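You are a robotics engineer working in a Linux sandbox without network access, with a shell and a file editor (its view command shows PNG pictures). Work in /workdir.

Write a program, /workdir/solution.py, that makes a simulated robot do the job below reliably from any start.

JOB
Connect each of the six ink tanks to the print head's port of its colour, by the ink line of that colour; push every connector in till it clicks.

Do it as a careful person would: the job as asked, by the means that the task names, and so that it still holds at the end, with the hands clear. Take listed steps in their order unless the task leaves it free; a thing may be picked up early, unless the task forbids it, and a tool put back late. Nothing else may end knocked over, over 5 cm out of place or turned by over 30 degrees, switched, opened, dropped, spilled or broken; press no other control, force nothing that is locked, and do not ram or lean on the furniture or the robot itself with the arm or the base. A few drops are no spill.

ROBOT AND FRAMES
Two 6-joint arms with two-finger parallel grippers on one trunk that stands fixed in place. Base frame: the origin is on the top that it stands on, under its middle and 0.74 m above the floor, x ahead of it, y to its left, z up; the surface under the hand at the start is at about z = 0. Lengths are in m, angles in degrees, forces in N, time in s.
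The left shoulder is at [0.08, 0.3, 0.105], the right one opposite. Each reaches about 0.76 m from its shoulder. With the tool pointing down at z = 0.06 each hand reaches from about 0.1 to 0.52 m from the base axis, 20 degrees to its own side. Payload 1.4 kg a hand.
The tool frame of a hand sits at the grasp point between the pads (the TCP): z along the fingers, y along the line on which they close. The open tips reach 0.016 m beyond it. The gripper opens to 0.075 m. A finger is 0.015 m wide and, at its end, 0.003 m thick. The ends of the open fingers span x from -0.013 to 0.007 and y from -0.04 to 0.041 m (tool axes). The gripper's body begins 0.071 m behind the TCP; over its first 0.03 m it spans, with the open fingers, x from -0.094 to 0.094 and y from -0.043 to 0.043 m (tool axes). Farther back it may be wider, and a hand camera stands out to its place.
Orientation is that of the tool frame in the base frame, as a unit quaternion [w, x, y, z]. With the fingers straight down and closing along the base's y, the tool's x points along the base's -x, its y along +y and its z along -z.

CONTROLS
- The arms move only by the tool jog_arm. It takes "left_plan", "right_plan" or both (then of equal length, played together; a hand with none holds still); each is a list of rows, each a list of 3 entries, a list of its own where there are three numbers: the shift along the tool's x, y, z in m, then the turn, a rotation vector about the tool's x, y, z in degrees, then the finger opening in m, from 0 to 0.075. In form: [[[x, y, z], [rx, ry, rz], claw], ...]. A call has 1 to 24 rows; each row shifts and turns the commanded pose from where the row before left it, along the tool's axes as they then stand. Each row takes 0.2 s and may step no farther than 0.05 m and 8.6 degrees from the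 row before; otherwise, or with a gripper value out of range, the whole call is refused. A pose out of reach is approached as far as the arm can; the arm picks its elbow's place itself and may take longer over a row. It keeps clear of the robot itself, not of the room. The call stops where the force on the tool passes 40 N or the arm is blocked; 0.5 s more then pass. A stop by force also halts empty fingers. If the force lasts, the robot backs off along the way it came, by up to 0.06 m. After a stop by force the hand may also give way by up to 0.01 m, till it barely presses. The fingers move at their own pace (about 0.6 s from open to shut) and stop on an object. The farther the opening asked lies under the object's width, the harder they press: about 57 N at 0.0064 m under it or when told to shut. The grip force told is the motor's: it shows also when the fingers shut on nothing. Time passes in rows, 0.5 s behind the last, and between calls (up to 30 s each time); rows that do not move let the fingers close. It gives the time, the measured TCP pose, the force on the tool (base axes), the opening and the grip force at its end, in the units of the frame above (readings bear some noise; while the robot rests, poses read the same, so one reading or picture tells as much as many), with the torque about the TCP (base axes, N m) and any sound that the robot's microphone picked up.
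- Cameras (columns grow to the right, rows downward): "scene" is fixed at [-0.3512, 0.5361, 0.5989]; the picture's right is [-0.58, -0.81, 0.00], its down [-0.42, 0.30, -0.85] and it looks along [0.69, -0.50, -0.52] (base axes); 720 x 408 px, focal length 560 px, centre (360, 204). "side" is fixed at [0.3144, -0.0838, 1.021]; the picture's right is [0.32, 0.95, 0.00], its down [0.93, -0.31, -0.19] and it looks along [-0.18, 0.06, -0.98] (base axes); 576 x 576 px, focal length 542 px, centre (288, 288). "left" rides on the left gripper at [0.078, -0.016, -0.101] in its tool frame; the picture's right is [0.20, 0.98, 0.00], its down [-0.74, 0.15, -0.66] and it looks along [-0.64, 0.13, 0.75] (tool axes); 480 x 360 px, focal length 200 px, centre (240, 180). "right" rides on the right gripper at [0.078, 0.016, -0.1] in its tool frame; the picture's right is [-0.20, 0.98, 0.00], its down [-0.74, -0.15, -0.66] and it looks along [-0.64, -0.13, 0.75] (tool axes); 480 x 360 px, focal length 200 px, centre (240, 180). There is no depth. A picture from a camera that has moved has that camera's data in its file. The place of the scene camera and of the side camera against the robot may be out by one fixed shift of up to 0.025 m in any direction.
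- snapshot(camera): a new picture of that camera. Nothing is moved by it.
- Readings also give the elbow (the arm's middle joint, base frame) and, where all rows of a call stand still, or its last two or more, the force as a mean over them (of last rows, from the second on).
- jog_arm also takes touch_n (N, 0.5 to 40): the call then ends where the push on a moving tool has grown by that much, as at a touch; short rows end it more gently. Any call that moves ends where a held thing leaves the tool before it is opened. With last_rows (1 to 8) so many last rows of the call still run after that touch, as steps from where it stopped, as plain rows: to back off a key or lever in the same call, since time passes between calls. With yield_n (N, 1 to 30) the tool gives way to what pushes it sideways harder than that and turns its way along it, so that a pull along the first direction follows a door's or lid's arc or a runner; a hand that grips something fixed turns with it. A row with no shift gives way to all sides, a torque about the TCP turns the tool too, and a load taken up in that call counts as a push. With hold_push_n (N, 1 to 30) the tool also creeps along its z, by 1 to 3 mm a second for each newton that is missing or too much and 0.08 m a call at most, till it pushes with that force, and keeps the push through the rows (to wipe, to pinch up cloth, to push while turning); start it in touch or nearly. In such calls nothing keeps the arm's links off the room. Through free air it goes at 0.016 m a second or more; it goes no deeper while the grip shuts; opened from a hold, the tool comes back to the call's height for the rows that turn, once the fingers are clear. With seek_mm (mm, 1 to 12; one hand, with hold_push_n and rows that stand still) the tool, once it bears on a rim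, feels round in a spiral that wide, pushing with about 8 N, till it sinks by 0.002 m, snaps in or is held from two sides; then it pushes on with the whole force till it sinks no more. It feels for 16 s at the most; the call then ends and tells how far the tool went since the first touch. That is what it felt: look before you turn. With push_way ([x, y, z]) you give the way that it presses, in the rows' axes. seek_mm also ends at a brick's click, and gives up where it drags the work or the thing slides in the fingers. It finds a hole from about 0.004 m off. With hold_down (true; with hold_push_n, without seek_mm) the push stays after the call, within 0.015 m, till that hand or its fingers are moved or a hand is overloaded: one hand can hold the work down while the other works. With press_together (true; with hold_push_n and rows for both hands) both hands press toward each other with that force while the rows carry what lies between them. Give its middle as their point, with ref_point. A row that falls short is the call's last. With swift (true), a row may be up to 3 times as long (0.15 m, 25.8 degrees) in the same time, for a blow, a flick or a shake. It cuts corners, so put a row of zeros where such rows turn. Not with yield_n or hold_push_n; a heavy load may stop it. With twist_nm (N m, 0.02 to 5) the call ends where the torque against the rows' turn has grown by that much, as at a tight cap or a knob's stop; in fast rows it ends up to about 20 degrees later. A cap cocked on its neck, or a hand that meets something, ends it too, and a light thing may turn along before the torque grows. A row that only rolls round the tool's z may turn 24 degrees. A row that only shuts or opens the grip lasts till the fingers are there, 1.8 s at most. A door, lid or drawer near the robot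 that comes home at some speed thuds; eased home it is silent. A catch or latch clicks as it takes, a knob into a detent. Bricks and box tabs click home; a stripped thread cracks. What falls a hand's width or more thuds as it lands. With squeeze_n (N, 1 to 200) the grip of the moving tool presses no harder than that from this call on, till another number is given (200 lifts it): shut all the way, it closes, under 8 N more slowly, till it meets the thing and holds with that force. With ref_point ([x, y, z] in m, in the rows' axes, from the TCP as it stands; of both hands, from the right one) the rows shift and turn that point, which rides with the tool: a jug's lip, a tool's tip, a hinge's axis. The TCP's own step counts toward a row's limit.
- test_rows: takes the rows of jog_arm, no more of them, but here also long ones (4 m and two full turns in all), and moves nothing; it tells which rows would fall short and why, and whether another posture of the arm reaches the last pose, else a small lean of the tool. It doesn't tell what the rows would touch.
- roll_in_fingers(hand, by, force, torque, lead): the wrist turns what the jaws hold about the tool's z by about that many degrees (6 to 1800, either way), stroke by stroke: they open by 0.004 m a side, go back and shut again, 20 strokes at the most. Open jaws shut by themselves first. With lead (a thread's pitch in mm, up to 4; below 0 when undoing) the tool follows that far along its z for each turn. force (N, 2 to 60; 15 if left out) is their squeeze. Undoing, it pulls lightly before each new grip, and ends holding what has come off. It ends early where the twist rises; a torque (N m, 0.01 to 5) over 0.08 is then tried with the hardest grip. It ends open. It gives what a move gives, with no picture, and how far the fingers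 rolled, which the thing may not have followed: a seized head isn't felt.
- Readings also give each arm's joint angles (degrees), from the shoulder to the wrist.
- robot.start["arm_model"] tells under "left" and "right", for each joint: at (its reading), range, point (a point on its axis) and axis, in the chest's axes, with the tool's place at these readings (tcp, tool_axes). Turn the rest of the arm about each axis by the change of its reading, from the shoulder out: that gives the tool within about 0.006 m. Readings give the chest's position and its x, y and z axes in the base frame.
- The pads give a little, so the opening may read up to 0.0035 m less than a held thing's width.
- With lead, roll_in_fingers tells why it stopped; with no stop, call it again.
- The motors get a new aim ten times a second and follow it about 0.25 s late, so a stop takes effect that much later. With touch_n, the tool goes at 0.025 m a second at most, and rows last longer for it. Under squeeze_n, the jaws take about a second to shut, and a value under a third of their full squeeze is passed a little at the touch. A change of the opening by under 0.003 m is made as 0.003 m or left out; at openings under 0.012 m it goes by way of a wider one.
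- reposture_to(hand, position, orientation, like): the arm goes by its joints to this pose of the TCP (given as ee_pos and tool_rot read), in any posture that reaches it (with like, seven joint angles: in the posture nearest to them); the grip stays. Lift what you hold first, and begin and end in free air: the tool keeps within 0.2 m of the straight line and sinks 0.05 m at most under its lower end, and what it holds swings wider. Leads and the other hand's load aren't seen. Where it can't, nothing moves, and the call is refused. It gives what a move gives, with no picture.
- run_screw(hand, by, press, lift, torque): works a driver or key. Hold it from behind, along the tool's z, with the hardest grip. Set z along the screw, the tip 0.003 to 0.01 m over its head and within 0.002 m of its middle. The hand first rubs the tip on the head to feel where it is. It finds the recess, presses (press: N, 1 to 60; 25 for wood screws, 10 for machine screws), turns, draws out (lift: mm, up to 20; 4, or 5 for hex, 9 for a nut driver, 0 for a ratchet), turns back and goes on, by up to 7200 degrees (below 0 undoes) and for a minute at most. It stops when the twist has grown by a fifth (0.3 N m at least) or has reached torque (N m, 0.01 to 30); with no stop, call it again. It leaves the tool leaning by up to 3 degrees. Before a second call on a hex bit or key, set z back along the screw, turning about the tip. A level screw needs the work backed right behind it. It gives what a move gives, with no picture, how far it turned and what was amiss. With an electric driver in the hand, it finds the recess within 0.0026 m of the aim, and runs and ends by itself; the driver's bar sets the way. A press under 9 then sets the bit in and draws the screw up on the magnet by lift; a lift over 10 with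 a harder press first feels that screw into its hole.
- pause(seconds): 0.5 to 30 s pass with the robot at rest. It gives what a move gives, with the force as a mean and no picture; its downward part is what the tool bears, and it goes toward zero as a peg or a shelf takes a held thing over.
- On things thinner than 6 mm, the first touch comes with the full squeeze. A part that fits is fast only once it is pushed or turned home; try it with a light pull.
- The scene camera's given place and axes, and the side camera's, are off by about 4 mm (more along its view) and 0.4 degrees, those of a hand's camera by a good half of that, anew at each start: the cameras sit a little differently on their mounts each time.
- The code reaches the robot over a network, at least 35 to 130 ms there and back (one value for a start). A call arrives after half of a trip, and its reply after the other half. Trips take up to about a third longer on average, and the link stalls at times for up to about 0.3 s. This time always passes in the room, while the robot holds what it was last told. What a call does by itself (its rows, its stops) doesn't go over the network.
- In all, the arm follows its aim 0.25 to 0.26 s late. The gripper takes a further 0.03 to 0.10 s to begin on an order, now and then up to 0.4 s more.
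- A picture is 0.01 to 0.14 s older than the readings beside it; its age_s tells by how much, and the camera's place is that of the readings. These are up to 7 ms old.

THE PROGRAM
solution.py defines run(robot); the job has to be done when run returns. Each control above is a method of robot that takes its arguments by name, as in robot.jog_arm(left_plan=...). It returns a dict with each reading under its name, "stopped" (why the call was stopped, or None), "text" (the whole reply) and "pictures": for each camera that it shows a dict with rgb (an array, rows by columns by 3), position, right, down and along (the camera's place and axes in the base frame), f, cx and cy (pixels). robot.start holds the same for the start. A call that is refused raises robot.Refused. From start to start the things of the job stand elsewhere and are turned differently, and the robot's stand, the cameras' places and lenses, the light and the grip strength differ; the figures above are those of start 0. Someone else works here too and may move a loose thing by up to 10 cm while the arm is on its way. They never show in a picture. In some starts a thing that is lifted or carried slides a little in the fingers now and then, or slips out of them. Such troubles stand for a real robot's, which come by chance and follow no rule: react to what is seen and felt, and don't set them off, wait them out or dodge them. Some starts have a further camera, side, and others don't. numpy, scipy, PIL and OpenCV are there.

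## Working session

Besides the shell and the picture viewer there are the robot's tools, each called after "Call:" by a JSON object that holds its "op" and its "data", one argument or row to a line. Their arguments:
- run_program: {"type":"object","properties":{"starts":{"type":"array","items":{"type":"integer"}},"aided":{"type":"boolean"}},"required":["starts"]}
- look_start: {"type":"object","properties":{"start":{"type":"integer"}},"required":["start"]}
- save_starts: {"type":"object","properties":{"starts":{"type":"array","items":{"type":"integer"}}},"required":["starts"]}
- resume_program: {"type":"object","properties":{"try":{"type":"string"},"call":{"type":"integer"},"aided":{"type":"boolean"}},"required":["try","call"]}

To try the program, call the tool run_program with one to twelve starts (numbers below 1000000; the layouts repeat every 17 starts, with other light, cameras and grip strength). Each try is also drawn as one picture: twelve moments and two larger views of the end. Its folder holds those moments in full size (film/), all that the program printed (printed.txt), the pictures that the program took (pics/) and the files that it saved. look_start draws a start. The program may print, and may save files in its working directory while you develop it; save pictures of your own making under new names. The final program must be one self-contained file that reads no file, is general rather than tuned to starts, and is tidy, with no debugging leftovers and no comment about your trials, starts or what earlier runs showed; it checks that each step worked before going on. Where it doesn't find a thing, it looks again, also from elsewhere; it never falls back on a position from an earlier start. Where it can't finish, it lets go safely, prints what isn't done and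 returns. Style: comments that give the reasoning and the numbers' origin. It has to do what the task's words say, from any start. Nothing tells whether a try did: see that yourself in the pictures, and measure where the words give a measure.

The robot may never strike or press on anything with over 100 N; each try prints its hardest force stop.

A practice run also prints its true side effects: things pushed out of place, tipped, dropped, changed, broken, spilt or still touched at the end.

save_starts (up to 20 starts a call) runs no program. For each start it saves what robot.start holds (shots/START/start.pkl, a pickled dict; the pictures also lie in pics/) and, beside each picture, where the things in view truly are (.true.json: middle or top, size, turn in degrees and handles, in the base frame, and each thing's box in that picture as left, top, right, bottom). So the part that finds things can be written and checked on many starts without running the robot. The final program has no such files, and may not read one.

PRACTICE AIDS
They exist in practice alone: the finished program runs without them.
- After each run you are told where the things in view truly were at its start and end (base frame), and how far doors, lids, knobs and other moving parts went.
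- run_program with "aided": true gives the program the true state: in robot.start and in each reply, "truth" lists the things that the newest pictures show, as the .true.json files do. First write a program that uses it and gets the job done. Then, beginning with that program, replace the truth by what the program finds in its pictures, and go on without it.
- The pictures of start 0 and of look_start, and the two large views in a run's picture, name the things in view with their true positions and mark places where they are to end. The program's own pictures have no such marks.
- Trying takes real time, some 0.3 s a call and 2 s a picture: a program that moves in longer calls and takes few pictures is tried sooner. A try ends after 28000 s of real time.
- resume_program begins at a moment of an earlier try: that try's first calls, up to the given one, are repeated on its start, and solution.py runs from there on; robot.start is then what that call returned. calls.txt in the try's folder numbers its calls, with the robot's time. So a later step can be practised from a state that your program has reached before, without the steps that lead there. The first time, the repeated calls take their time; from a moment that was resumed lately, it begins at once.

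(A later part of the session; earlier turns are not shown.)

```bash
cd /workdir && cat src/30_ports.py src/40_connectors.py
```

```text
# --------------------------------------------------------------------------- seeing the ports

# Hue of each ink's colour in degrees, after white balance; black has none.
HUES = {"cyan": 201, "magenta": 331, "yellow": 49, "orange": 20, "green": 136}
COLOURS = list(HUES) + ["black"]


def hue_and_saturation(rgb):
    hsv = cv2.cvtColor(np.asarray(rgb, np.float32).reshape(-1, 1, 3), cv2.COLOR_RGB2HSV)
    return hsv[:, 0, 0].reshape(np.shape(rgb)[:-1]), hsv[:, 0, 1].reshape(np.shape(rgb)[:-1])


def colour_name(rgb):
    """The ink colour of a value that is given as a fraction of the white beside it."""
    hue, _ = hue_and_saturation(rgb)
    if np.ptp(rgb) < 0.17:
        return "black"
    return min(HUES, key=lambda name: abs((hue - HUES[name] + 180) % 360 - 180))


def bullseyes(shot):
    """Whole port marks in a picture, wherever they are: (pixel, mean width in pixels, colour).

    In the smallest of the three channels every ink colour is dark, so each mark is a dark
    ring round a light disc round a dark dot.
    """
    big = cv2.resize(shot.rgb, None, fx=2, fy=2, interpolation=cv2.INTER_CUBIC)
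    grey = big.min(2).astype(np.float32)
    white = cv2.blur(cv2.dilate(grey, np.ones((41, 41), np.uint8)), (21, 21))
    found = []
    for fraction in (0.55, 0.45, 0.68):
        dark = (grey < fraction * white).astype(np.uint8)
        outlines, tree = cv2.findContours(dark, cv2.RETR_TREE, cv2.CHAIN_APPROX_NONE)
        for outer, (_, _, child, _) in zip(outlines, tree[0] if outlines else []):
            if child < 0 or tree[0][child][2] < 0 or len(outer) < 40 or len(outlines[child]) < 16:
                continue
            middle, size, angle = cv2.fitEllipse(outer)
            inner_middle, inner_size, _ = cv2.fitEllipse(outlines[child])
            if (abs(-cv2.contourArea(outer, True) / (np.pi / 4 * np.prod(size)) - 1) > 0.03
                    or not 0.45 < np.sqrt(np.prod(inner_size) / np.prod(size)) < 0.72
                    or np.hypot(*np.subtract(middle, inner_middle)) > 0.08 * min(size)):
                continue
            pixel = (np.array(inner_middle) - 0.5) / 2
            if any(np.hypot(*(pixel - other[0])) < 4 for other in found):
                continue
            circle = level(np.arange(24) * np.pi / 12)[:, :2] * size / 2 @ about(2, np.radians(angle))[:2, :2].T
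            ring, face = (np.median(sample(big, (middle + k * circle)[None])[0], 0) for k in (0.8, 1.2))
            found.append((pixel, np.sqrt(np.prod(size)) / 2, colour_name(ring / np.maximum(face, 1))))
    return found


def find_boxes(rig, shots):
    """First places and colour order of the twelve ports; False unless all were seen."""
    marks = [(shot, *mark) for shot in shots for mark in bullseyes(shot)]
    if len(marks) < 24:
        return False
    # A mark's apparent area tells its depth, since the fronts face the robot.
    fronts = []
    for shot, pixel, width, _ in marks:
        ray = shot.rays(pixel)
        fronts.append(shot.pos[0] + ray[0] * shot.f * 2 * RING_OUT * np.sqrt(abs(ray[0])) / width)
    front = np.median(fronts)
    across = np.array([1.0, 0.0, 0.0])
    spots = np.array([shot.on_plane(pixel, front * across, across) for shot, pixel, _, _ in marks])
    # The unfitted cameras scatter a port by up to about 0.03 m; ports of one colour are much
    # farther apart. So each colour gives two heaps, one on each box.
    heaps = {}
    for colour in COLOURS:
        left = [i for i, mark in enumerate(marks) if mark[3] == colour and abs(spots[i, 2] - PORT_Z) < 0.06]
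        pair = []
        while left and len(pair) < 2:
            y = spots[left, 1]
            middle = y[np.argmax((np.abs(y[:, None] - y) < 0.025).sum(1))]
            pair.append([i for i in left if abs(spots[i, 1] - middle) < 0.045])
            left = [i for i in left if abs(spots[i, 1] - middle) > 0.08]
        if len(pair) < 2:
            return False
        for box, heap in enumerate(sorted(pair, key=lambda heap: -np.median(spots[heap, 1]))):
            heaps[box, colour] = heap
    # Each picture's own shift is taken out before the heaps are put in order.
    place = {key: np.median(spots[heap, 1]) for key, heap in heaps.items()}
    for _ in range(5):
        shift = {}
        for key, heap in heaps.items():
            for i in heap:
                shift.setdefault(id(marks[i][0]), []).append(spots[i, 1] - place[key])
        place = {key: np.median([spots[i, 1] - np.median(shift[id(marks[i][0])]) for i in heap])
                 for key, heap in heaps.items()}
    order = [sorted(COLOURS, key=lambda colour: -place[box, colour]) for box in (0, 1)]
    rows = np.array([[place[box, colour] for colour in order[box]] for box in (0, 1)])
    if np.abs(np.diff(rows) + PORT_PITCH).max() > 0.4 * PORT_PITCH:
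        return False
    rig.colours = order
    rig.boxes = np.array([[front, row.mean(), 0.0] for row in rows])
    for shot in shots:
        shot.rings = []
    for (box, colour), heap in heaps.items():
        for i in heap:
            marks[i][0].rings.append((box, order[box].index(colour), marks[i][1], np.eye(2) / 0.7))
    rig.shots = list(shots)
    rig.solve(8)
    for shot in shots:
        measure_rings(rig, shot)
    rig.solve(3)
    rig.tanks = max((0, 1), key=lambda box: ink_above(rig, box, shots))
    return True


def ink_above(rig, box, shots):
    """How coloured the front is 0.07 m over a box's ports: the tanks show their ink there."""
    inward, values = rig.inward(box), []
    for slot in range(6):
        points = rig.port(box, slot) + 0.012 * inward + 0.07 * UP + np.outer(np.arange(-0.012, 0.013, 0.004), np.cross(UP, inward))
        for shot in shots:
            pixels = shot.project(points)
            if rig.colours[box][slot] != "black" and shot.inside(pixels).all():
                rgb = np.median(sample(shot.rgb, pixels[None])[0], 0)
                values.append(np.ptp(rgb) > 0.35 * rgb.max() and colour_name(rgb / rgb.max()) == rig.colours[box][slot])
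    return np.mean(values or [0])


def steepest(profiles, radii, near, sign):
    """For each radial profile, the radius and height of its best step within 3 mm of near."""
    step = sign * (profiles[:, 8:] - profiles[:, :-8])
    middle = radii[4:-4]
    step = np.where(np.abs(middle - near) < 0.003, np.maximum(step, 0), 0)
    weight = np.maximum(step - 0.6 * step.max(1, keepdims=True), 0)
    return (weight * middle).sum(1) / (weight.sum(1) + 1e-9), step.max(1)


def ring_offset(shot, grey, middle, axes):
    """Where a ring lies in its face against this guess, from whatever part of its two edges shows.

    Returns the offset and its information matrix, or None.
    """
    spokes = level(np.arange(48) * np.pi / 24)[:, :2]
    radii = np.arange(0.003, 0.0181, 0.00025)
    pixels = shot.project(middle + (spokes @ axes)[:, None] * radii[:, None])
    profiles = sample(grey, pixels)
    seen = shot.inside(pixels).all(1)
    if seen.sum() < 16:
        return None
    white = np.percentile(profiles[seen, -4], 80)
    ring = profiles[:, np.searchsorted(radii, (RING_IN + RING_OUT) / 2)]
    rows, misses = [], []
    for near, sign in ((RING_OUT, 1), (RING_IN, -1)):
        radius, height = steepest(profiles, radii, near, sign)
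        good = seen & (height > 0.25 * white) & (ring < 0.6 * white)
        rows.append(spokes[good])
        misses.append(radius[good] - near)
    rows, misses = np.vstack(rows), np.concatenate(misses)
    if len(rows) < 30:
        return None
    grid = np.mgrid[-8:9, -8:9].reshape(2, -1).T * 0.0003
    offset = grid[np.argmax((np.abs(grid @ rows.T - misses) < 0.0005).sum(1))]
    for _ in range(3):
        fits = np.abs(rows @ offset - misses) < 0.0006
        if fits.sum() < 30:
            return None
        offset = np.linalg.lstsq(rows[fits], misses[fits], rcond=None)[0]
    return offset, rows[fits].T @ rows[fits] / 48


def measure_rings(rig, shot, play=PLAY):
    """Measure the rings that a picture shows, hidden in part or not, and place it by them."""
    grey = shot.rgb.min(2).astype(np.float32)
    shift = np.zeros(2)
    for _ in range(2):
        shot.rings = []
        for box in (0, 1):
            axes = np.array([level(rig.boxes[box, 2] + np.pi / 2), UP])
            for slot in range(6):
                port = rig.port(box, slot)
                facing = unit(port - shot.pos) @ rig.inward(box)
                depth = shot.depth(port)
                if depth < 0.04 or facing < 0.35 or depth > 0.45 * facing or not shot.inside(shot.project(port)):
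                    continue
                found = ring_offset(shot, grey, port, axes)
                if found is not None:
                    offset, information = found
                    to_face = np.linalg.inv(shot.slope(port) @ axes.T)
                    scale = shot.f / depth
                    # A whole ring is good to about 0.2 pixels.
                    weight = np.linalg.cholesky(information + 1e-6 * np.eye(2)).T @ to_face * scale * facing / 0.2
                    shot.rings.append((box, slot, shot.project(port + offset @ axes), weight))
        rig.settle(shot, play)
# --------------------------------------------------------------------------- seeing the connectors

# A connector is about round. Its parts from the hose to the tip, each as pairs of (place along
# the axis from the body's middle, radius) in mm; measured in close pictures.
INK, WHITE = 1, 2
PARTS = [(INK, [(-33, 2.0), (-24, 2.0)]), (WHITE, [(-24, 3.0), (-15, 3.4)]),
         (INK, [(-15, 5.0), (-12, 7.6), (13, 7.6), (15, 5.8)]), (WHITE, [(15, 3.4), (25, 3.4), (28.5, 1.8)])]
TIP, SPIGOT = 0.0285, 0.0135  # from the body's middle to the tip; the part that goes into a port
COLLAR_END = 0.024            # from the body's middle to where the hose begins
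LYING_Z = 0.0075              # height of a lying connector's axis
CIRCLE = level(np.arange(16) * np.pi / 8)
RIMS = [np.concatenate([CIRCLE * radius + UP * along for along, radius in part]) / 1000 for _, part in PARTS]


def outline(shot, middle, axis, part):
    """The pixels of one part's rims; their hull is what the picture shows of it."""
    across = unit(np.cross(axis, UP + [1e-3, 0, 0]))
    return shot.project(middle + RIMS[part] @ np.array([across, np.cross(axis, across), axis]))


def ramp(values, low, high):
    return np.clip((values - low) / (high - low), 0, 1)


class TableView:
    """A picture sorted into ink colours and white, judged against the grey of the table."""

    def __init__(self, rig, shot):
        self.shot = shot
        height, width = shot.rgb.shape[:2]
        rays = shot.rays(np.stack(np.meshgrid(np.arange(width), np.arange(height)), -1))
        self.depth = (shot.pos[2] - LYING_Z) / np.maximum(-rays[..., 2], 1e-3)
        self.spots = shot.pos + rays * self.depth[..., None]
        self.clear = self.beside_fingers()
        self.on_table = (self.clear & (rig.before_fronts(self.spots) > 0) & (self.spots[..., 0] > 0)
                         & (np.abs(self.spots[..., 1]) < 0.7) & (self.depth < 0.5))
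        bare = self.on_table & (rig.before_fronts(self.spots) > 0.05)
        grey = np.median(shot.rgb[bare if bare.sum() > 2000 else self.clear], 0)
        relative = (shot.rgb / np.maximum(grey, 1)).astype(np.float32)
        self.hue, self.saturation = hue_and_saturation(relative)
        # The hand's soft shadow is divided out, by the bare table's brightness round each pixel.
        light = relative.mean(2)
        plain = ((self.saturation < 0.15) & (np.abs(light - 0.92) < 0.28) & self.clear).astype(np.float32)
        shade = (cv2.blur(light * plain, (41, 41)) + 0.02) / (cv2.blur(plain, (41, 41)) + 0.02)
        self.relative = relative / shade[..., None]
        self.white = ramp(self.relative.min(2), 1.0, 1.4)
        self.inks = {colour: self.ink(colour) for colour in COLOURS}

    def other_ink(self, colour):
        return np.max([ink for other, ink in self.inks.items() if other != colour], 0)

    def evidence(self, colour):
        """For and against this ink and white, by pixel; another line's hose may hide either."""
        unhidden = 1 - 0.8 * self.other_ink(colour) * (1 - self.inks[colour])
        return [(self.inks[colour] - 0.5 * unhidden) * self.clear, (self.white - 0.35 * unhidden) * self.clear]

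    def beside_fingers(self):
        """Pixels that the hand's own fingers and body leave free."""
        shot = self.shot
        free = np.ones(shot.rgb.shape[:2], np.uint8)
        for side in (1, -1):
            corners = (FINGER_CORNERS + [0, shot.opening / 2, 0]) * [1, side, 1] + shot.arm.finger_shift()
            cv2.fillConvexPoly(free, cv2.convexHull(shot.project(shot.from_tool(corners)).astype(np.int32)), 0)
        free[int(0.68 * len(free)):] = 0
        return cv2.erode(free, np.ones((5, 5), np.uint8)) > 0

    def ink(self, colour):
        """From 0 to 1: how much each pixel shows this ink's colour."""
        brightest = self.relative.max(2)
        if colour == "black":
            return ramp(brightest, 0.9, 0.55) * ramp(brightest * self.saturation, 0.3, 0.18)
        off = np.abs((self.hue - HUES[colour] + 180) % 360 - 180)
        tolerance = 14 if colour in ("orange", "yellow") else 30
        full = 0.5 if colour == "green" else 0.65
        return ramp(self.saturation, 0.12, full) * ramp(off, tolerance + 4, tolerance - 4) * ramp(brightest, 0.25, 0.45)


FINGER_CORNERS = np.array([[0.007, 0, 0.016], [-0.013, 0, 0.016], [0.007, 0.003, 0.016], [0.004, 0.012, -0.02],
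                           [0.004, 0.036, -0.06], [0.004, 0, -0.06], [-0.09, 0, -0.06], [-0.09, 0.036, -0.06]])


class Matcher:
    """Scores connector poses against evidence for ink and for white in a window of a picture."""

    def __init__(self, shot, evidence, middle):
        self.shot = shot
        reach = 0.05 * shot.f / max(shot.depth(middle), 0.05)
        self.zoom = np.clip(90 / reach, 1, 4)
        self.corner = shot.project(middle) - reach
        size = int(2 * reach * self.zoom)
        grid = np.stack(np.meshgrid(np.arange(size), np.arange(size)), -1) / self.zoom + self.corner
        self.evidence = [sample(layer.astype(np.float32), grid) for layer in evidence]

    def draw(self, middle, axis):
        labels = np.zeros(self.evidence[0].shape, np.uint8)
        eye = (self.shot.pos - middle) @ axis * 1000
        for i in np.argsort([-np.abs(np.clip(eye, part[0][0], part[-1][0]) - eye) for _, part in PARTS]):
            pixels = (outline(self.shot, middle, axis, i) - self.corner) * self.zoom
            hull = cv2.convexHull(np.round(np.clip(pixels, -2000, 2000) * 16).astype(np.int32))
            cv2.fillConvexPoly(labels, hull, PARTS[i][0], cv2.LINE_8, 4)
        return labels

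    def sums(self, middle, axis):
        """For ink and for white: the evidence inside the drawn connector, and the area, in pixels."""
        labels = self.draw(middle, axis)
        masks = [labels == label for label in (INK, WHITE)]
        return np.array([[layer[mask].sum(), mask.sum()] for layer, mask in zip(self.evidence, masks)]) / self.zoom**2

    def score(self, middle, axis):
        return self.sums(middle, axis)[:, 0].sum()


def climb(score, start, steps, halvings=3):
    """Pattern search: the values near start with the highest score."""
    best, top, steps = np.array(start, float), score(np.array(start, float)), np.array(steps, float)
    for _ in range(halvings + 1):
        for _ in range(8):
            before = top
            for move in np.vstack([steps, -steps]):
                tried = score(best + move)
                if tried > top:
                    best, top = best + move, tried
            if top == before:
                break
        steps = steps / 2
    return best, top


class Sighting:
    """A lying connector as one picture shows it."""

    def __init__(self, shot, colour, middle, heading, fit, lead):
        self.shot, self.colour, self.middle, self.heading = shot, colour, middle, heading
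        self.fit = fit    # share of the drawn ink and white that the picture bears out
        self.lead = lead  # by how much it fits better than the other way round


def fit_lying(view, colour, spot, heading=None):
    """The best-fitting lying connector near a spot, at about the given heading or at any."""
    shot = view.shot
    matcher = Matcher(shot, view.evidence(colour), spot)

    def score(values):
        return matcher.score(np.r_[values[:2], LYING_Z], level(values[2]))

    def refine(xy, heading):
        along, across = level(heading)[:2], level(heading + np.pi / 2)[:2]
        return climb(score, np.r_[xy, heading], [[*0.004 * along, 0], [*0.002 * across, 0], [0, 0, 0.16]])

    def hose_behind(values):
        """The share of ink along the best of several ways that the hose may leave the collar."""
        collar = np.r_[values[:2], LYING_Z - 0.002] - COLLAR_END * level(values[2])
        ways = level(values[2] + np.radians(np.arange(-30, 31, 6)))
        points = collar - ways[:, None] * np.arange(0.004, 0.03, 0.002)[:, None]
        return sample(view.inks[colour], shot.project(points)).mean(1).max()

    fixed = heading is not None
    if not fixed:
        heading = max(np.arange(12) * np.pi / 6, key=lambda angle: score(np.r_[spot[:2], angle]))
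    best, top = refine(spot[:2], heading)
    lead = 0.0
    if not fixed:
        turned, turned_top = refine(best[:2] - 0.004 * level(best[2])[:2], best[2] + np.pi)
        area = max(matcher.sums(np.r_[best[:2], LYING_Z], level(best[2]))[0, 1], 1)
        lead = (top - turned_top) / area + 0.15 * (hose_behind(best) - hose_behind(turned))
        best = best if lead > 0 else turned
    middle = np.r_[best[:2], LYING_Z]
    sums, areas = matcher.sums(middle, level(best[2])).T
    return Sighting(shot, colour, middle, wrap(best[2]), sums / np.maximum(areas, 1) + [0.5, 0.35], abs(lead))


def sightings(view, colours=COLOURS):
    """Every lying connector of these colours in a picture."""
    found = []
    for colour in colours:
        solid = ((view.inks[colour] > 0.5) & view.clear).astype(np.uint8)
        bridged = cv2.morphologyEx(solid, cv2.MORPH_CLOSE, cv2.getStructuringElement(cv2.MORPH_ELLIPSE, (13, 13)))
        solid |= bridged & cv2.dilate((view.other_ink(colour) > 0.5).astype(np.uint8), np.ones((3, 3), np.uint8))
        # Only a connector's body is as thick as this; a hose has under a third of its radius.
        radius = (cv2.distanceTransform(solid, cv2.DIST_L2, 5) - 0.5) * view.depth / view.shot.f
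        count, blobs = cv2.connectedComponents(((radius > 0.0045) & view.on_table).astype(np.uint8))
        for blob in range(1, count):
            inside = blobs == blob
            spots = view.spots[inside]
            if radius[inside].max() < 0.013 and np.ptp(spots, axis=0).max() < 0.08:
                found.append(fit_lying(view, colour, spots.mean(0)))
    return found


def fit_seated(view, colour, home, inward):
    """How far a connector stands out from its home in a port, and the share of its ink that shows."""
    matcher = Matcher(view.shot, view.evidence(colour), home)
    trials = [(*matcher.sums(home - gap * inward + aside * np.cross(UP, inward), inward)[0], gap)
              for gap in np.arange(-0.003, SPIGOT, 0.001) for aside in np.arange(-0.002, 0.0021, 0.001)]
    total, area, gap = max(trials)
    return gap, 0.5 + total / max(area, 1)


COLLAR, BODY = 1, 2


def rim_points(pixels, count):
    """Evenly spaced points round the hull of some pixels, with their outward normals."""
    hull = cv2.convexHull(pixels.astype(np.float32))[:, 0]
    hull = np.vstack([hull, hull[:1]])
    way = np.r_[0, np.cumsum(np.linalg.norm(np.diff(hull, axis=0), axis=1))]
    places = np.linspace(0, way[-1], count, endpoint=False)
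    points = np.stack([np.interp(places, way, hull[:, i]) for i in (0, 1)], -1)
    along = unit(np.roll(points, -1, 0) - np.roll(points, 1, 0))
    return points, np.stack([along[:, 1], -along[:, 0]], -1)


def fit_held(shot, middle, axis, spread):
    """Refine a held connector's middle and axis (tool axes) by the edges of its collar and body.

    The camera sees it nearly from behind, often in deep shade, so this goes by contrasts and
    not by levels. spread says how far it may be off: sideways, up, along (m) and in pitch (rad).
    Also returns the collar's contrast, which is near 0 where there is none.
    """
    zoom = 3
    corner = np.round(shot.project(shot.from_tool(middle))).astype(int) - 45
    patch = cv2.getRectSubPix(shot.rgb, (91, 91), tuple(corner + 45.0)).astype(np.float32)
    patch = np.maximum(cv2.resize(patch, None, fx=zoom, fy=zoom, interpolation=cv2.INTER_CUBIC), 0) + 12
    layers = np.dstack([np.sqrt(patch.min(2) / 100), np.ptp(patch, axis=2) / patch.max(2)]).astype(np.float32)
    side = np.array([0.0, 1.0, 0.0])
    up = np.cross(axis, side)

    def pose(values):
        return middle + values[:3] @ [side, up, axis], axis * np.cos(values[3]) + up * np.sin(values[3])

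    def steps(values, part, count, shifts):
        at, way = pose(values)
        points, normals = rim_points(outline(shot, shot.from_tool(at), shot.tool_rot @ way, part), count)
        points = points + shifts[:, None] - corner + 0.5
        return sample(layers, (points + normals) * zoom - 0.5) - sample(layers, (points - normals) * zoom - 0.5)

    def contrasts(values, shifts=np.zeros((1, 2))):
        collar = np.tanh(-steps(values, COLLAR, 24, shifts)[..., 0] / 0.35).clip(0)
        body = steps(values, BODY, 64, shifts)
        return collar.mean(1), np.tanh(np.maximum(body[..., 0], -body[..., 1]) / 0.35).clip(0).mean(1)

    def belief(values):
        return -0.012 * ((values / spread) ** 2).sum(-1)

    grid = np.mgrid[-14:15, -14:15].reshape(2, -1).T * 0.0005
    trials = np.c_[grid, np.zeros((len(grid), 2))]
    shifts = shot.project(shot.from_tool(middle - 0.018 * axis + grid @ [side, up]))
    first = trials[np.argmax(sum(contrasts(np.zeros(4), shifts - shifts[len(grid) // 2])) + belief(trials))]
    # Each search step leaves the collar where it is in the picture, or moves it straight.
    toward = unit(middle - 0.018 * axis - shot.arm.camera_in_tool()[0]) @ np.array([side, up, axis]).T
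    moves = [[0.0006, 0, 0, 0], [0, 0.0006, 0, 0], [*0.003 * toward, 0], [0, 0.018 * 0.04, 0, 0.04]]
    best, _ = climb(lambda values: sum(contrasts(values))[0] + belief(values), first, moves)
    return *pose(best), contrasts(best)[0][0]
```

```bash
cd /workdir && cat src/45_table.py; cat t24.py; cat lg.py
```

```text
# --------------------------------------------------------------------------- what lies on the table

CELL = 0.002
CELLS = np.stack(np.meshgrid(np.arange(0.0, 0.46, CELL), np.arange(-0.72, 0.72, CELL), [0.002], indexing="ij"), -1)[:, :, 0]
TRAY = 0.04  # a flat tray with a dark rim reaches this far from the boxes' fronts


def disc(radius):
    return cv2.getStructuringElement(cv2.MORPH_ELLIPSE, (2 * radius + 1,) * 2)


def long_and_thin(cells):
    """What is left of a map without blobs as thick as a connector and specks under 0.02 m long."""
    cells = cells.astype(np.uint8)
    thin = cells > cv2.dilate(cv2.morphologyEx(cells, cv2.MORPH_OPEN, disc(3)), disc(2))
    _, labels, sizes, _ = cv2.connectedComponentsWithStats(thin.astype(np.uint8))
    return thin & (np.hypot(sizes[:, cv2.CC_STAT_WIDTH], sizes[:, cv2.CC_STAT_HEIGHT]) * CELL > 0.02)[labels]


class Table:
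    """The newest knowledge of the lines: which ends are in, where the others lie, and a map of hoses."""

    def __init__(self, rig):
        self.rig = rig
        self.plugged = set()  # (box, colour)
        self.loose = []       # sightings, the newest last
        self.hoses = {colour: np.zeros(CELLS.shape[:2], np.uint8) for colour in COLOURS}

    def slot(self, box, colour):
        return self.rig.colours[box].index(colour)

    def seat(self, box, colour, along=0.0):
        """A point on the axis of a connector that is home in its port, counted from its middle."""
        return self.rig.port(box, self.slot(box, colour)) + (SPIGOT - TIP + along) * self.rig.inward(box)

    def open_boxes(self, colour):
        return [box for box in (0, 1) if (box, colour) not in self.plugged]

    def anchor(self, colour):
        """Where the hose leaves the line's plugged end, if it has one."""
        return next((self.seat(box, colour, -COLLAR_END) for box in (0, 1) if (box, colour) in self.plugged), None)

    def ends(self, colour):
        """The line's known free ends, from left to right like the boxes."""
        return sorted((seen for seen in self.loose if seen.colour == colour), key=lambda seen: -seen.middle[1])

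    def known(self, colour):
        return len(self.ends(colour)) == len(self.open_boxes(colour))

    def forget(self, colour, near=None):
        """Drop a line's sightings; with near, only those of the end there, as its two ends lie far apart."""
        self.loose = [old for old in self.loose
                      if old.colour != colour or (near is not None and np.linalg.norm(old.middle - near) > 0.15)]

    def add(self, seen):
        self.forget(seen.colour, seen.middle)
        self.loose.append(seen)
        for old in [old for old in self.loose if old.colour == seen.colour][::-1][len(self.open_boxes(seen.colour)):]:
            self.loose.remove(old)

    def credible(self, seen):
        shot = seen.shot
        pixel = shot.project(seen.middle)
        plugged = [shot.project(self.seat(*end)) for end in self.plugged if end[1] == seen.colour]
        return (seen.fit[0] > 0.66 and seen.fit[1] > 0.38 and seen.lead > 0.04 and shot.inside(pixel, 12)
                and self.rig.before_fronts(seen.middle) > 0.025
                and all(np.linalg.norm(pixel - other) > 0.015 * shot.f / shot.depth(seen.middle) for other in plugged))

    def note(self, shot):
        """Take in what a picture shows."""
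        measure_rings(self.rig, shot)
        view = TableView(self.rig, shot)
        found = sightings(view, [colour for colour in COLOURS if self.open_boxes(colour)])
        keep(shot, 'table', found=[(s.colour, s.middle, s.heading, s.fit, s.lead, self.credible(s)) for s in found])  #dev
        for seen in sorted(found, key=lambda seen: seen.fit.sum()):
            if self.credible(seen):
                self.add(seen)
        # Only steep rays are mapped: along flat ones a hose in the air would land far off.
        pixels = shot.project(CELLS)
        fresh = ((sample(view.on_table.astype(np.float32), pixels) > 0.99) & (shot.depth(CELLS) > 0.03)
                 & (unit(shot.pos - CELLS)[..., 2] > 0.6) & (self.rig.before_fronts(CELLS) > TRAY))
        for colour, hoses in self.hoses.items():
            ink = view.inks[colour]
            if colour == "black":  # shadows pass for black at a glance, but they aren't as dark, and hug connectors
                bodies = cv2.morphologyEx((view.other_ink(colour) > 0.5).astype(np.uint8), cv2.MORPH_OPEN, disc(3))
                ink = ink * (view.relative.max(2) < 0.55) * (1 - cv2.dilate(bodies, disc(4)))
            hoses[fresh] = long_and_thin(sample(ink.astype(np.float32), pixels) > 0.4)[fresh]
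        return view

    def hose_gaps(self, colour):
        """A function that tells how far points lie from the hoses of the other lines."""
        others = np.max([hoses for other, hoses in self.hoses.items() if other != colour], 0)
        gaps = cv2.distanceTransform(1 - others, cv2.DIST_L2, 5) * CELL
        return lambda points: sample(gaps, ((points - CELLS[0, 0]) / CELL)[..., 1::-1], 1.0)

    def hose_spots(self, colour):
        """Points and headings of the straight bits of a line's hose."""
        points = CELLS[self.hoses[colour] > 0]
        spots = []
        for point in points[::3]:
            near = points[np.linalg.norm(points - point, axis=1) < 0.018]
            if len(near) > 12:
                spread, ways = np.linalg.eigh(np.cov(near[:, :2].T))
                if spread[1] > 0.009**2 and spread[0] < 0.0022**2:
                    spots.append([*near.mean(0), heading_of(ways[:, 1])])
        spots = np.reshape(spots, (-1, 4))
        return spots[:, :3], spots[:, 3]

    def obstacles(self, but=None):
        """Points on the axes of all connectors but one."""
        points = [seen.middle + along * level(seen.heading) for seen in self.loose if seen is not but for along in (-0.01, 0.01)]
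        return np.array(points + [self.seat(*end, along) for end in self.plugged for along in (0.0, -0.02)] + [UP])
# compare calibration variants on hover sightings of aided runs
exec(open('t16.py').read().split("if __name__")[0])
import copy
TIPW=[0.0]
def solve(self, rounds=2):
    arms = list(self.arms.values())
    mean, spread = np.tile((ERROR_MEAN * ERROR_UNIT).ravel(), 2), np.tile((ERROR_SPREAD * ERROR_UNIT).ravel(), 2)
    for _ in range(rounds):
        now = np.concatenate([arm.errors.ravel() for arm in arms])
        normal = np.diag(np.r_[spread**-2.0, np.ones(6)])
        pull = np.r_[(mean - now) / spread**2, np.zeros(6)]
        for k,arm in enumerate(arms):
            pos,rot=arm.camera_in_tool(); ray=rot@arm.fingertip
            across=np.eye(3)-np.outer(unit(ray),unit(ray))
            rows=np.zeros((3,42)); rows[:,18*k+12:18*k+18]=across@np.hstack([np.eye(3),np.cross(np.eye(3),ray).T])*TIPW[0]
            normal+=rows.T@rows; pull-=rows.T@(across@arm.finger_shift())*TIPW[0]
        for shot in self.shots:
            shot.place()
            if shot.rings:
                errors, by_joint, rows = self.ring_rows(shot)
                weight = self.own_play(errors, by_joint)[1]
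                errors, by_joint, rows = errors * weight, by_joint * weight[:, None], rows * weight[:, None]
                information = np.linalg.inv(np.eye(len(errors)) + (by_joint * PLAY**2) @ by_joint.T)
                normal += rows.T @ information @ rows
                pull += rows.T @ information @ errors
        step = np.linalg.solve(normal, pull)
        for arm, change in zip(arms, step[:36].reshape(2, 3, 6)):
            arm.errors = arm.errors + change
        self.boxes = self.boxes + step[36:].reshape(2, 3)
    for shot in self.shots:
        self.settle(shot)
Rig.solve=solve
res={}
for r in sys.argv[1:]:
    rig,shots=reload_run('runs/'+r)
    for a in rig.arms.values(): a.measure_fingertip([s for s in shots[:16] if s.arm is a])
    hov=[]
    for i,s in enumerate(shots):
        if s.tag=='hover':
            c,m,h=s.used; hov.append((s,c,s.project(m),h))
        measure_rings(rig,s)
    e0={h:a.errors.copy() for h,a in rig.arms.items()}
    for name,w,sel in (('base',0,0),('tip',1/0.0005,0),('all',0,1),('tip+all',1/0.0005,1),('survey',0,2),('survey+tip',2000,2)):
        TIPW[0]=w
        rig.shots=[s for i,s in enumerate(shots) if i<16 or (len(s.rings)>2 and sel<2 and (s.tag=='held' or sel==1 and s.tag!='final'))]
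        rig.solve(3); T=frame(rig,shots); E=[]; seen=[]
        for s,c,px,h in hov:
            rig.settle(s); m=s.on_plane(px,LYING_Z*UP,UP)
            ts=[T(t['centre']) for t in s.truth if t['name'].startswith(c) and t['centre'][2]<0.0095]
            if not ts: continue
            t=min(ts,key=lambda t:np.linalg.norm(t-m))+[0.0015,0,0]-0.0015*level(h)
            if np.linalg.norm(t-m)>0.05 or yaw_tilt(s.tool_rot)[1]<0.6 or any(np.linalg.norm(t-o)<0.03 for o in seen): continue
            seen.append(t)
            E.append(np.array([level(h),level(h+np.pi/2)])@(m-t)*1e3)
        E=np.array(E); res.setdefault(name,[]).append(E)
        print(r,'%-10s'%name,'along %.1f+-%.1f max %.1f lat +-%.1f'%(E[:,0].mean(),E[:,0].std(),np.abs(E[:,0]).max(),E[:,1].std()),[(a.finger_shift()*1e3).round(1) for a in rig.arms.values()])
for n,E in res.items(): E=np.vstack(E); print(n,E.mean(0),E.std(0))
import sys,re
# one line per move
for r in sys.argv[1:]:
    out=[]; 
    for l in open(r+'/dev.txt').read().split('\n'):
        l=re.sub(r'array|np\.float64','',l); l=re.sub(r'(0\.\d\d\d)\d',r'\1',l) if not l.startswith('   grip') else l; l=re.sub(r'\s+',' ',l).replace('[ ','[').replace(' ]',']').strip()
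        if l.startswith(('choose','pull','NOT','boxes','Trace','check','again')): out.append(l.replace('choose ','').replace(' None',''))
        elif l.startswith(('press','held','lined')): 
            if l.startswith('lined'): out[-1]+=' L'
            if 'snap' in l: out[-1]+='!'+l.split('] ')[1].split('.')[0]
        elif l.startswith('sight'): out[-1]+=' |s'+l[6]+l.split('moved')[1]
        elif l.startswith('down'): out[-1]+=' d'+l.split(']')[0].split(' ')[-1]+('S' if 'stopped' in l else '')
        elif l.startswith('grip'): out[-1]+=' g%.1f'%(float(l.split()[1])*1e3)
        elif l.startswith('lag'): out[-1]+=' ~'+l.split()[1]
        elif l.startswith('seat'):
            w=l.split()
            if not out[-1].startswith('seat'): out.append('seat')
            out[-1]+=' %s%s %s/%s'%(w[1],w[2][0],w[3],w[4][1:])
        elif l.startswith('PLUGGED'): out[-1]+=' OK'
        elif l and out: out[-1]+=' <'+l[:90]+'>'
    print('==',r); print('\n'.join(out))
```

View /workdir/start0/pics/000_scene.png

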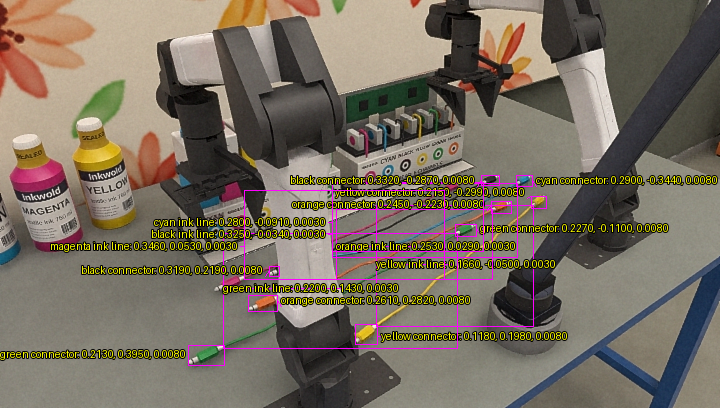

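```bash
cd /workdir && for r in runs/012_start*; do grep -A3 "^   lined" $r/dev.txt | grep -v "^--" | awk '/lined/{printf "\n%s", $0; next} /press/{ sub(/yt.*/,""); sub(/.*\] [0-9.-]+ ->/,"|"); printf "%s", $0}' ; done | sed 's/  */ /g' | head -100
```

```text
 lined [-4.1 1.3 3.9]| [ 4.5 -0. 0.2] | [6.5 0.1 1.3] | [ 8.6 -0.7 0.9] 
 lined [-7. -0.4 1. ]| [ 2.9 -1. -3.8] | [-1.1 0.9 -2.8] | [-13.8 0.9 1.7] 
 lined [-7.9 0. 0.9]| [ 2.6 -0.9 -3.7] | [-3. -0.3 -4.1] | [-14.5 0.9 0.4] 
 lined [-7.3 0.6 4.5]| [ 2.8 -0.7 -1.6] | [-2.2 0.1 -1.6] | [-12.4 0.7 2. ] 
 lined [-4.6 1.1 -3.3]| [ 1. -0.5 -8.3] | [-4.6 -0. -8.8] | [-13.7 0.2 1.3] 
 lined [-5.3 0.7 0.7]| [ 5.5 0.1 -1.9] | [ 6.1 -0.1 -2. ] | [ 6.3 0.5 -2.6] 
 lined [-7.9 -0.3 0.4]| [ 5.8 1.5 -0.9] | [ 6.5 1.6 -1.1] | [ 7.3 1.2 -1.5] 
 lined [-4.3 -0.1 1.6]| [ 5.7 0.4 -0.8] | [ 6.7 0.8 -0.8] | [ 8.7 1.1 -0.5] 
 lined [-7.6 -0.3 0.4]| [ 5.5 -0.9 0.2] | [ 6.3 -1. 0.1] | [ 7. -0.9 0.2] 
 lined [-5.3 0.1 0.5]| [ 5.1 0.1 -1.9] | [ 6.2 0.2 -1.7] | [ 6.7 0.1 -1.7] 
 lined [-5.7 -0.1 0.6]| [ 5.7 -0.4 -0.9] | [ 7.1 -0.5 -0.2] | [ 9.2 -0.9 -0.6] 
 lined [-8.3 0.6 0. ]| [ 3.7 0.5 -0.2] | [4.3 0.3 0.4] | [6.7 0.9 0.1] 
 lined [-7.8 -0.6 0.5]| [ 5.4 -0.4 -0.7] | [ 5.9 -0.4 -0.7] | [ 6.1 -0.8 -0.9] 
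 lined [-5.6 -0.1 0.7]| [ 6.8 0.2 -0.3] | [ 8.2 -0.6 0. ] | [ 8.7 -0.6 0.1] 
 lined [-5.6 -0.1 1.2]| [ 6. 0. -1.8] | [ 6.8 0.2 -2. ] | [ 7. 0.4 -2.7] 
 lined [-6.6 -0.3 0.2]| [ 6.1 -0.6 0.1] | [ 7.4 -0.6 0.2] | [ 8.5 -0.8 0.3] 
 lined [-4.8 -0.6 1.4]| [ 4.1 0.3 -1. ] | [ 6.2 0.2 -0.4] | [ 7.6 0.9 -1.1] 
 lined [-5. 0.2 0.5]| [ 4.3 -0.5 -1. ] | [ 5.2 -0.4 -1.2] | [ 5.7 -0.9 -1.2] 
 lined [-6.3 0.7 0.1]| [ 5.9 -0.3 -1.7] | [ 5.9 -0.5 -1.9] | [ 7.2 -0.6 -2. ] 
 lined [-7.5 0.1 0.6]| [ 4. -0.2 -0.8] | [ 4. -0.2 -0.9] | [ 5.5 -0.6 -0.9] 
 lined [-6.6 0.3 0.7]| [ 5.3 -1. -1.2] | [ 5.2 -1.2 -1. ] | [ 5.1 -1.6 -1.1] 
 lined [-6.6 -0. 0.7]| [ 7.4 0.4 -0.8] | [ 8.5 0.9 -1.2] | [ 9.6 1.4 -1.7] 
 lined [-8.1 0.4 1. ]| [ 5.5 0.2 -1. ] | [ 7.2 0.2 -0.7] | [ 9.4 -0.1 -1.5] 
 lined [-7.4 -0.2 0.1]| [ 6.1 0.1 -1.5] | [ 6.5 -0.1 -1.9] | [ 7.1 0.6 -1.9] 
 lined [-6. 0.7 1. ]| [ 5.5 1.1 -2.5] | [ 6.1 1.4 -2.8] | [ 7.6 1.9 -2.8] 
 lined [-7.1 0.3 1. ]| [ 5.9 0.2 -1.3] | [ 6.4 -1. -1.5] | [ 7.2 -0.7 -1.5] 
 lined [-5.2 0.6 1.1]| [ 5.6 0.8 -2.3] | [ 5.6 0.9 -1.8] | [ 7. 1.3 -2. ] 
 lined [-4.7 -0.5 1.1]| [ 7. -0.9 -1.6] | [ 7.5 -1.2 -2. ] | [ 8.9 -1.2 -2. ] 
 lined [-6.8 0.3 0.7]| [ 5.1 -0.2 -0.2] | [ 6.4 -0.4 -0.2] | [ 7.6 -0.5 -0.3] 
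 lined [-7.8 -0.1 -0.1]| [ 4.6 0.5 -1.4] | [ 4.7 0.5 -1.6] | [ 4.8 0.7 -1.7] 
 lined [-4.3 0.1 1.2]| [ 6.2 -0.1 -1.1] | [ 6.9 -0. -1.3] | [ 8.3 0.5 -1.1] 
 lined [-5.2 -0.2 -0.5]| [ 8.5 -1.8 1.1] | [ 9.2 -2.3 -0.2] | [11.7 -2. -0.2] 
 lined [-7.2 0.6 1.1]| [ 7.2 -0.9 -1.4] | [ 7.1 -1. -2.8] | [ 7.2 -1.1 -3. ] 
 lined [-7.7 0. 1. ]| [ 6.6 -1. -0.2] | [ 7.2 -0.8 -0.6] | [ 9.5 -1. -0.6] 
 lined [-7.7 -0.5 1.1]| [ 5.6 0.4 -2. ] | [ 6.2 0.9 -2.2] | [ 6.7 -0.1 -1.7] 
 lined [-5.6 0.4 0.3]| [ 5. -0.5 -0.5] | [ 5.6 -0. -0.6] | [ 7.5 -0.2 -0.1] 
 lined [-5.8 0. 0.3]| [ 7. 0.3 -1.1] | [ 8.2 -0.3 -1.3] | [10.4 0.8 -1.1] 
 lined [-7. 0.3 -0.2]| [ 7. -1.5 -0. ] | [ 8.8 -1.4 0. ] | [ 9.8 -1.7 0.3] 
 lined [-6.8 -0.4 0.3]| [ 6.2 1.1 -0.1] | [8.1 1.1 0.5] | [10.1 0.9 0.7] 
 lined [-5.1 0. 1.2]| [ 6. -1.1 -1.1] | [ 8.3 -1.1 -1.1] | [10.8 -1. -1.2] 
 lined [-7. 0.3 0.3]| [ 7.2 -0.3 -0.6] | [ 8.5 -1. -0.4] | [11.2 -0.8 0. ] 
 lined [-4. -1.8 1.8]| [ 5.5 0.2 -0.6] | [ 6.2 -0.7 -0.4] | [ 7.6 -0.2 -0.1] 
 lined [-8. 0.6 0.7]| [7.4 0.2 0.3] | [9. 0.4 0.6] | [10.9 0.3 1.1] 
 lined [-5.2 -1.1 -1. ]| [ 5.4 -0.7 0. ] | [ 6.2 -0.4 0.5] | [ 8.4 -0.2 0.6] 
 lined [-4.7 0.2 0.9]| [ 6.5 0.3 -0.6] | [ 8.1 -0. -0.3] | [10.6 -0.1 -0. ] 
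 lined [-6.9 -0.1 0.2]| [ 3.9 -0.3 0.7] | [ 4.7 -0.4 0.4] | [ 6.4 -0.7 0.8] 
 lined [-7.5 0.4 0.6]| [ 6.2 1.3 -0.5] | [ 6.6 1.5 -0.2] | [ 7.8 1.3 -0. ] 
 lined [-5.8 0.7 0.4]| [ 6.9 0.4 -0.4] | [ 7.2 0.4 -0.6] | [ 8.9 -0.1 -0. ] 
 lined [-8. 0.2 0.6]| [ 4.7 -0.7 -0.5] | [ 6.1 -0.8 -0.2] | [ 7.5 -1.1 -0.3] 
 lined [-4.9 -0.5 0.4]| [ 5.7 -0.3 0.5] | [ 6.7 -0.4 0.7] | [ 8.3 -0.8 0.7] 
 lined [-7.6 0.5 0.3]| [ 6.2 -0.8 0.2] | [ 7. -1.3 0.3] | [ 8.8 -1.3 0.6] 
 lined [-6.4 -0.5 0.6]| [ 6.5 0.9 -0.3] | [ 6.6 0.7 -0.7] | [ 7.5 1.4 -1.3] 
 lined [-5.6 0.1 1.1]| [ 4.8 -0.5 -1.1] | [ 6. -0.7 -0.6] | [ 6.7 -1.2 -0.8] 
 lined [-4.8 0.1 1. ]| [ 5.9 -1.4 -1.7] | [ 7.1 -0.2 -1.6] | [ 8.6 -1.6 -1.3] 
 lined [-5.2 0.2 -0.1]| [ 7. -0.3 -0.5] | [ 8.7 -0.5 -0.6] | [12.2 -0.7 -0.5] 
 lined [-6.4 0.6 0.9]| [ 7.4 -0.7 -1.2] | [ 9.3 -0.9 -1.3] | [11.3 -1.4 -1.3] 
 lined [-6.9 -0.4 0.1]| [ 4.9 -0.7 -2.5] | [ 4.8 -1.2 -2.5] | [ 6.7 -0.4 -1.1] 
 lined [-6.5 -0.3 0.2]| [ 4.4 0. -1.8] | [ 5.7 0.2 -1.5] | [ 6.4 -0.4 -1.8] 
 lined [-6.9 0. 0.7]| [ 4.9 -0. 0.4] | [ 4.8 -0.5 0.8] | [ 5.5 -0.7 1.2] 
 lined [-3.8 -0.1 1.1]| [ 6. -0.3 -1.4] | [ 6.9 -0.5 -1.2] | [ 8.4 -0.4 -1.5] 
 lined [-5.4 -0.7 0.6]| [ 6.5 -0.6 -0.5] | [ 7. -0.8 -0.5] | [ 9. -1.2 -0.4] 
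 lined [-7.8 0.7 0.3]| [ 4.6 -0. -1.4] | [ 4.7 0. -1.5] | [ 7. 0.1 -1.1] 
 lined [-5. -0.7 0.6]| [ 7.6 -0.7 -1.7] | [ 9. -0.8 -1.6] | [11. -0.9 -1.5] 
 lined [-8.8 -0.3 -0.1]| [ 6.1 -0.3 -1.3] | [ 7.8 -0.7 -1.4] | [11. -1.3 -1.5] 
 lined [-5.8 0.3 0. ]| [ 5.2 0.6 -2. ] | [ 5.4 0.9 -1.8] | [ 6.1 0.9 -1.5] 
 lined [-8.2 -0.2 0.8]| [ 4.7 -0.6 -3.3] | [ 4.5 -1.5 -3.1] | [ 4.6 -1. -2.8] 
 lined [-7.5 0.5 0.3]| [ 3.8 0.3 -1. ] | [ 4.2 0.6 -0.6] | [ 4.4 1.2 -0.6] 
 lined [-4.6 0.1 0.7]| [4.2 0.9 0.4] | [5.8 1. 0.8] | [6.9 1.5 0.9] 
 lined [-4.1 0.5 -0.5]| [6.3 0.4 0.2] | [ 6.6 -0. 0.1] | [8.2 0.6 0.4] 
 lined [-5.9 -0.1 0.3]| [ 3.6 -0.7 -4.7] | [-2.1 -0.7 -6.4] | [-13.8 1.5 0.3] 
 lined [-6.2 -0.5 0.4]| [ 3.9 -0.1 -4.8] | [ 0.5 2. -4.5] | [-14.7 2.4 0.4] 
 lined [-4.2 0.9 5.1]| [ 2.8 -1.5 -0.9] | [-4.6 -2.2 -1.9] | [-14.7 0.1 0.9] 
 lined [-7.6 -0.2 -3.6]| [ 1.4 -1. -8.8] | [ -2.9 -0.9 -10.6] | [-12.3 1.5 2. ] 
 lined [-5.2 -1. 0.1]| [ 6.1 -1.6 -1.5] | [ 7.2 -1.8 -1.6] | [ 8.1 -1.9 -1.4] 
 lined [-6.4 -0.3 0.8]| [ 7.7 0.3 -0.4] | [ 8.6 0.8 -0.6] | [ 8.8 1. -1.2] 
 lined [-4. 0.6 1.9]| [ 6.2 -0.7 -1.1] | [ 6.5 -0.9 -1.5] | [ 6.9 -0.8 -1.6] 
 lined [-3.8 0.5 1.8]| [ 5. -0.4 -0.1] | [ 5.5 -0.3 -0.1] | [ 7.8 -0.5 0.2] 
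 lined [-7.4 0.5 -0.2]| [ 6.1 0.8 -1.3] | [ 6.8 0.6 -1.7] | [ 7.6 1.7 -1.9] 
 lined [-5.7 0.3 0.9]| [ 5.4 1.1 -0.9] | [ 5.2 1. -0.9] | [ 5.5 1. -1.1] 
 lined [-4. 1. 2.5]| [ 5.8 -0.2 -0.6] | [ 6.6 -0.1 -0.4] | [ 8.9 -0.4 -1. ] 
 lined [-4.2 -1.3 1.8]| [ 7.2 -0.1 -1.3] | [ 7.4 0.2 -1.3] | [ 8.2 0.2 -1.8] 
 lined [-7.7 0.1 0.4]| [ 5.7 0.5 -0.6] | [ 6.5 0.3 -0.9] | [ 6.8 0.4 -1.4] 
 lined [-4.3 -0. 1.3]| [ 5.6 -0.4 -0. ] | [ 7.4 -0.3 -0.3] | [ 9.6 -0.6 -0.6] 
 lined [-8.3 -0.2 0.4]| [ 5.8 -0.9 -0.3] | [ 6. -0.7 -0.5] | [ 5.4 -0.8 -1.1] 
 lined [-8.2 -0.5 0.8]| [ 5.1 1. -2. ] | [ 8. 1.2 -1. ] | [ 9.6 1.9 -1.9] 
 lined [-5.1 0.4 1.1]| [ 5.9 -0.5 -1.9] | [ 6.9 0.8 -1.6] | [ 8.2 1. -2.2] 
 lined [-6.6 -0.6 0.6]| [ 5.8 -1. -1.1] | [ 6.8 -1.1 -1.3] | [ 8.7 -1.2 -1.3] 
```

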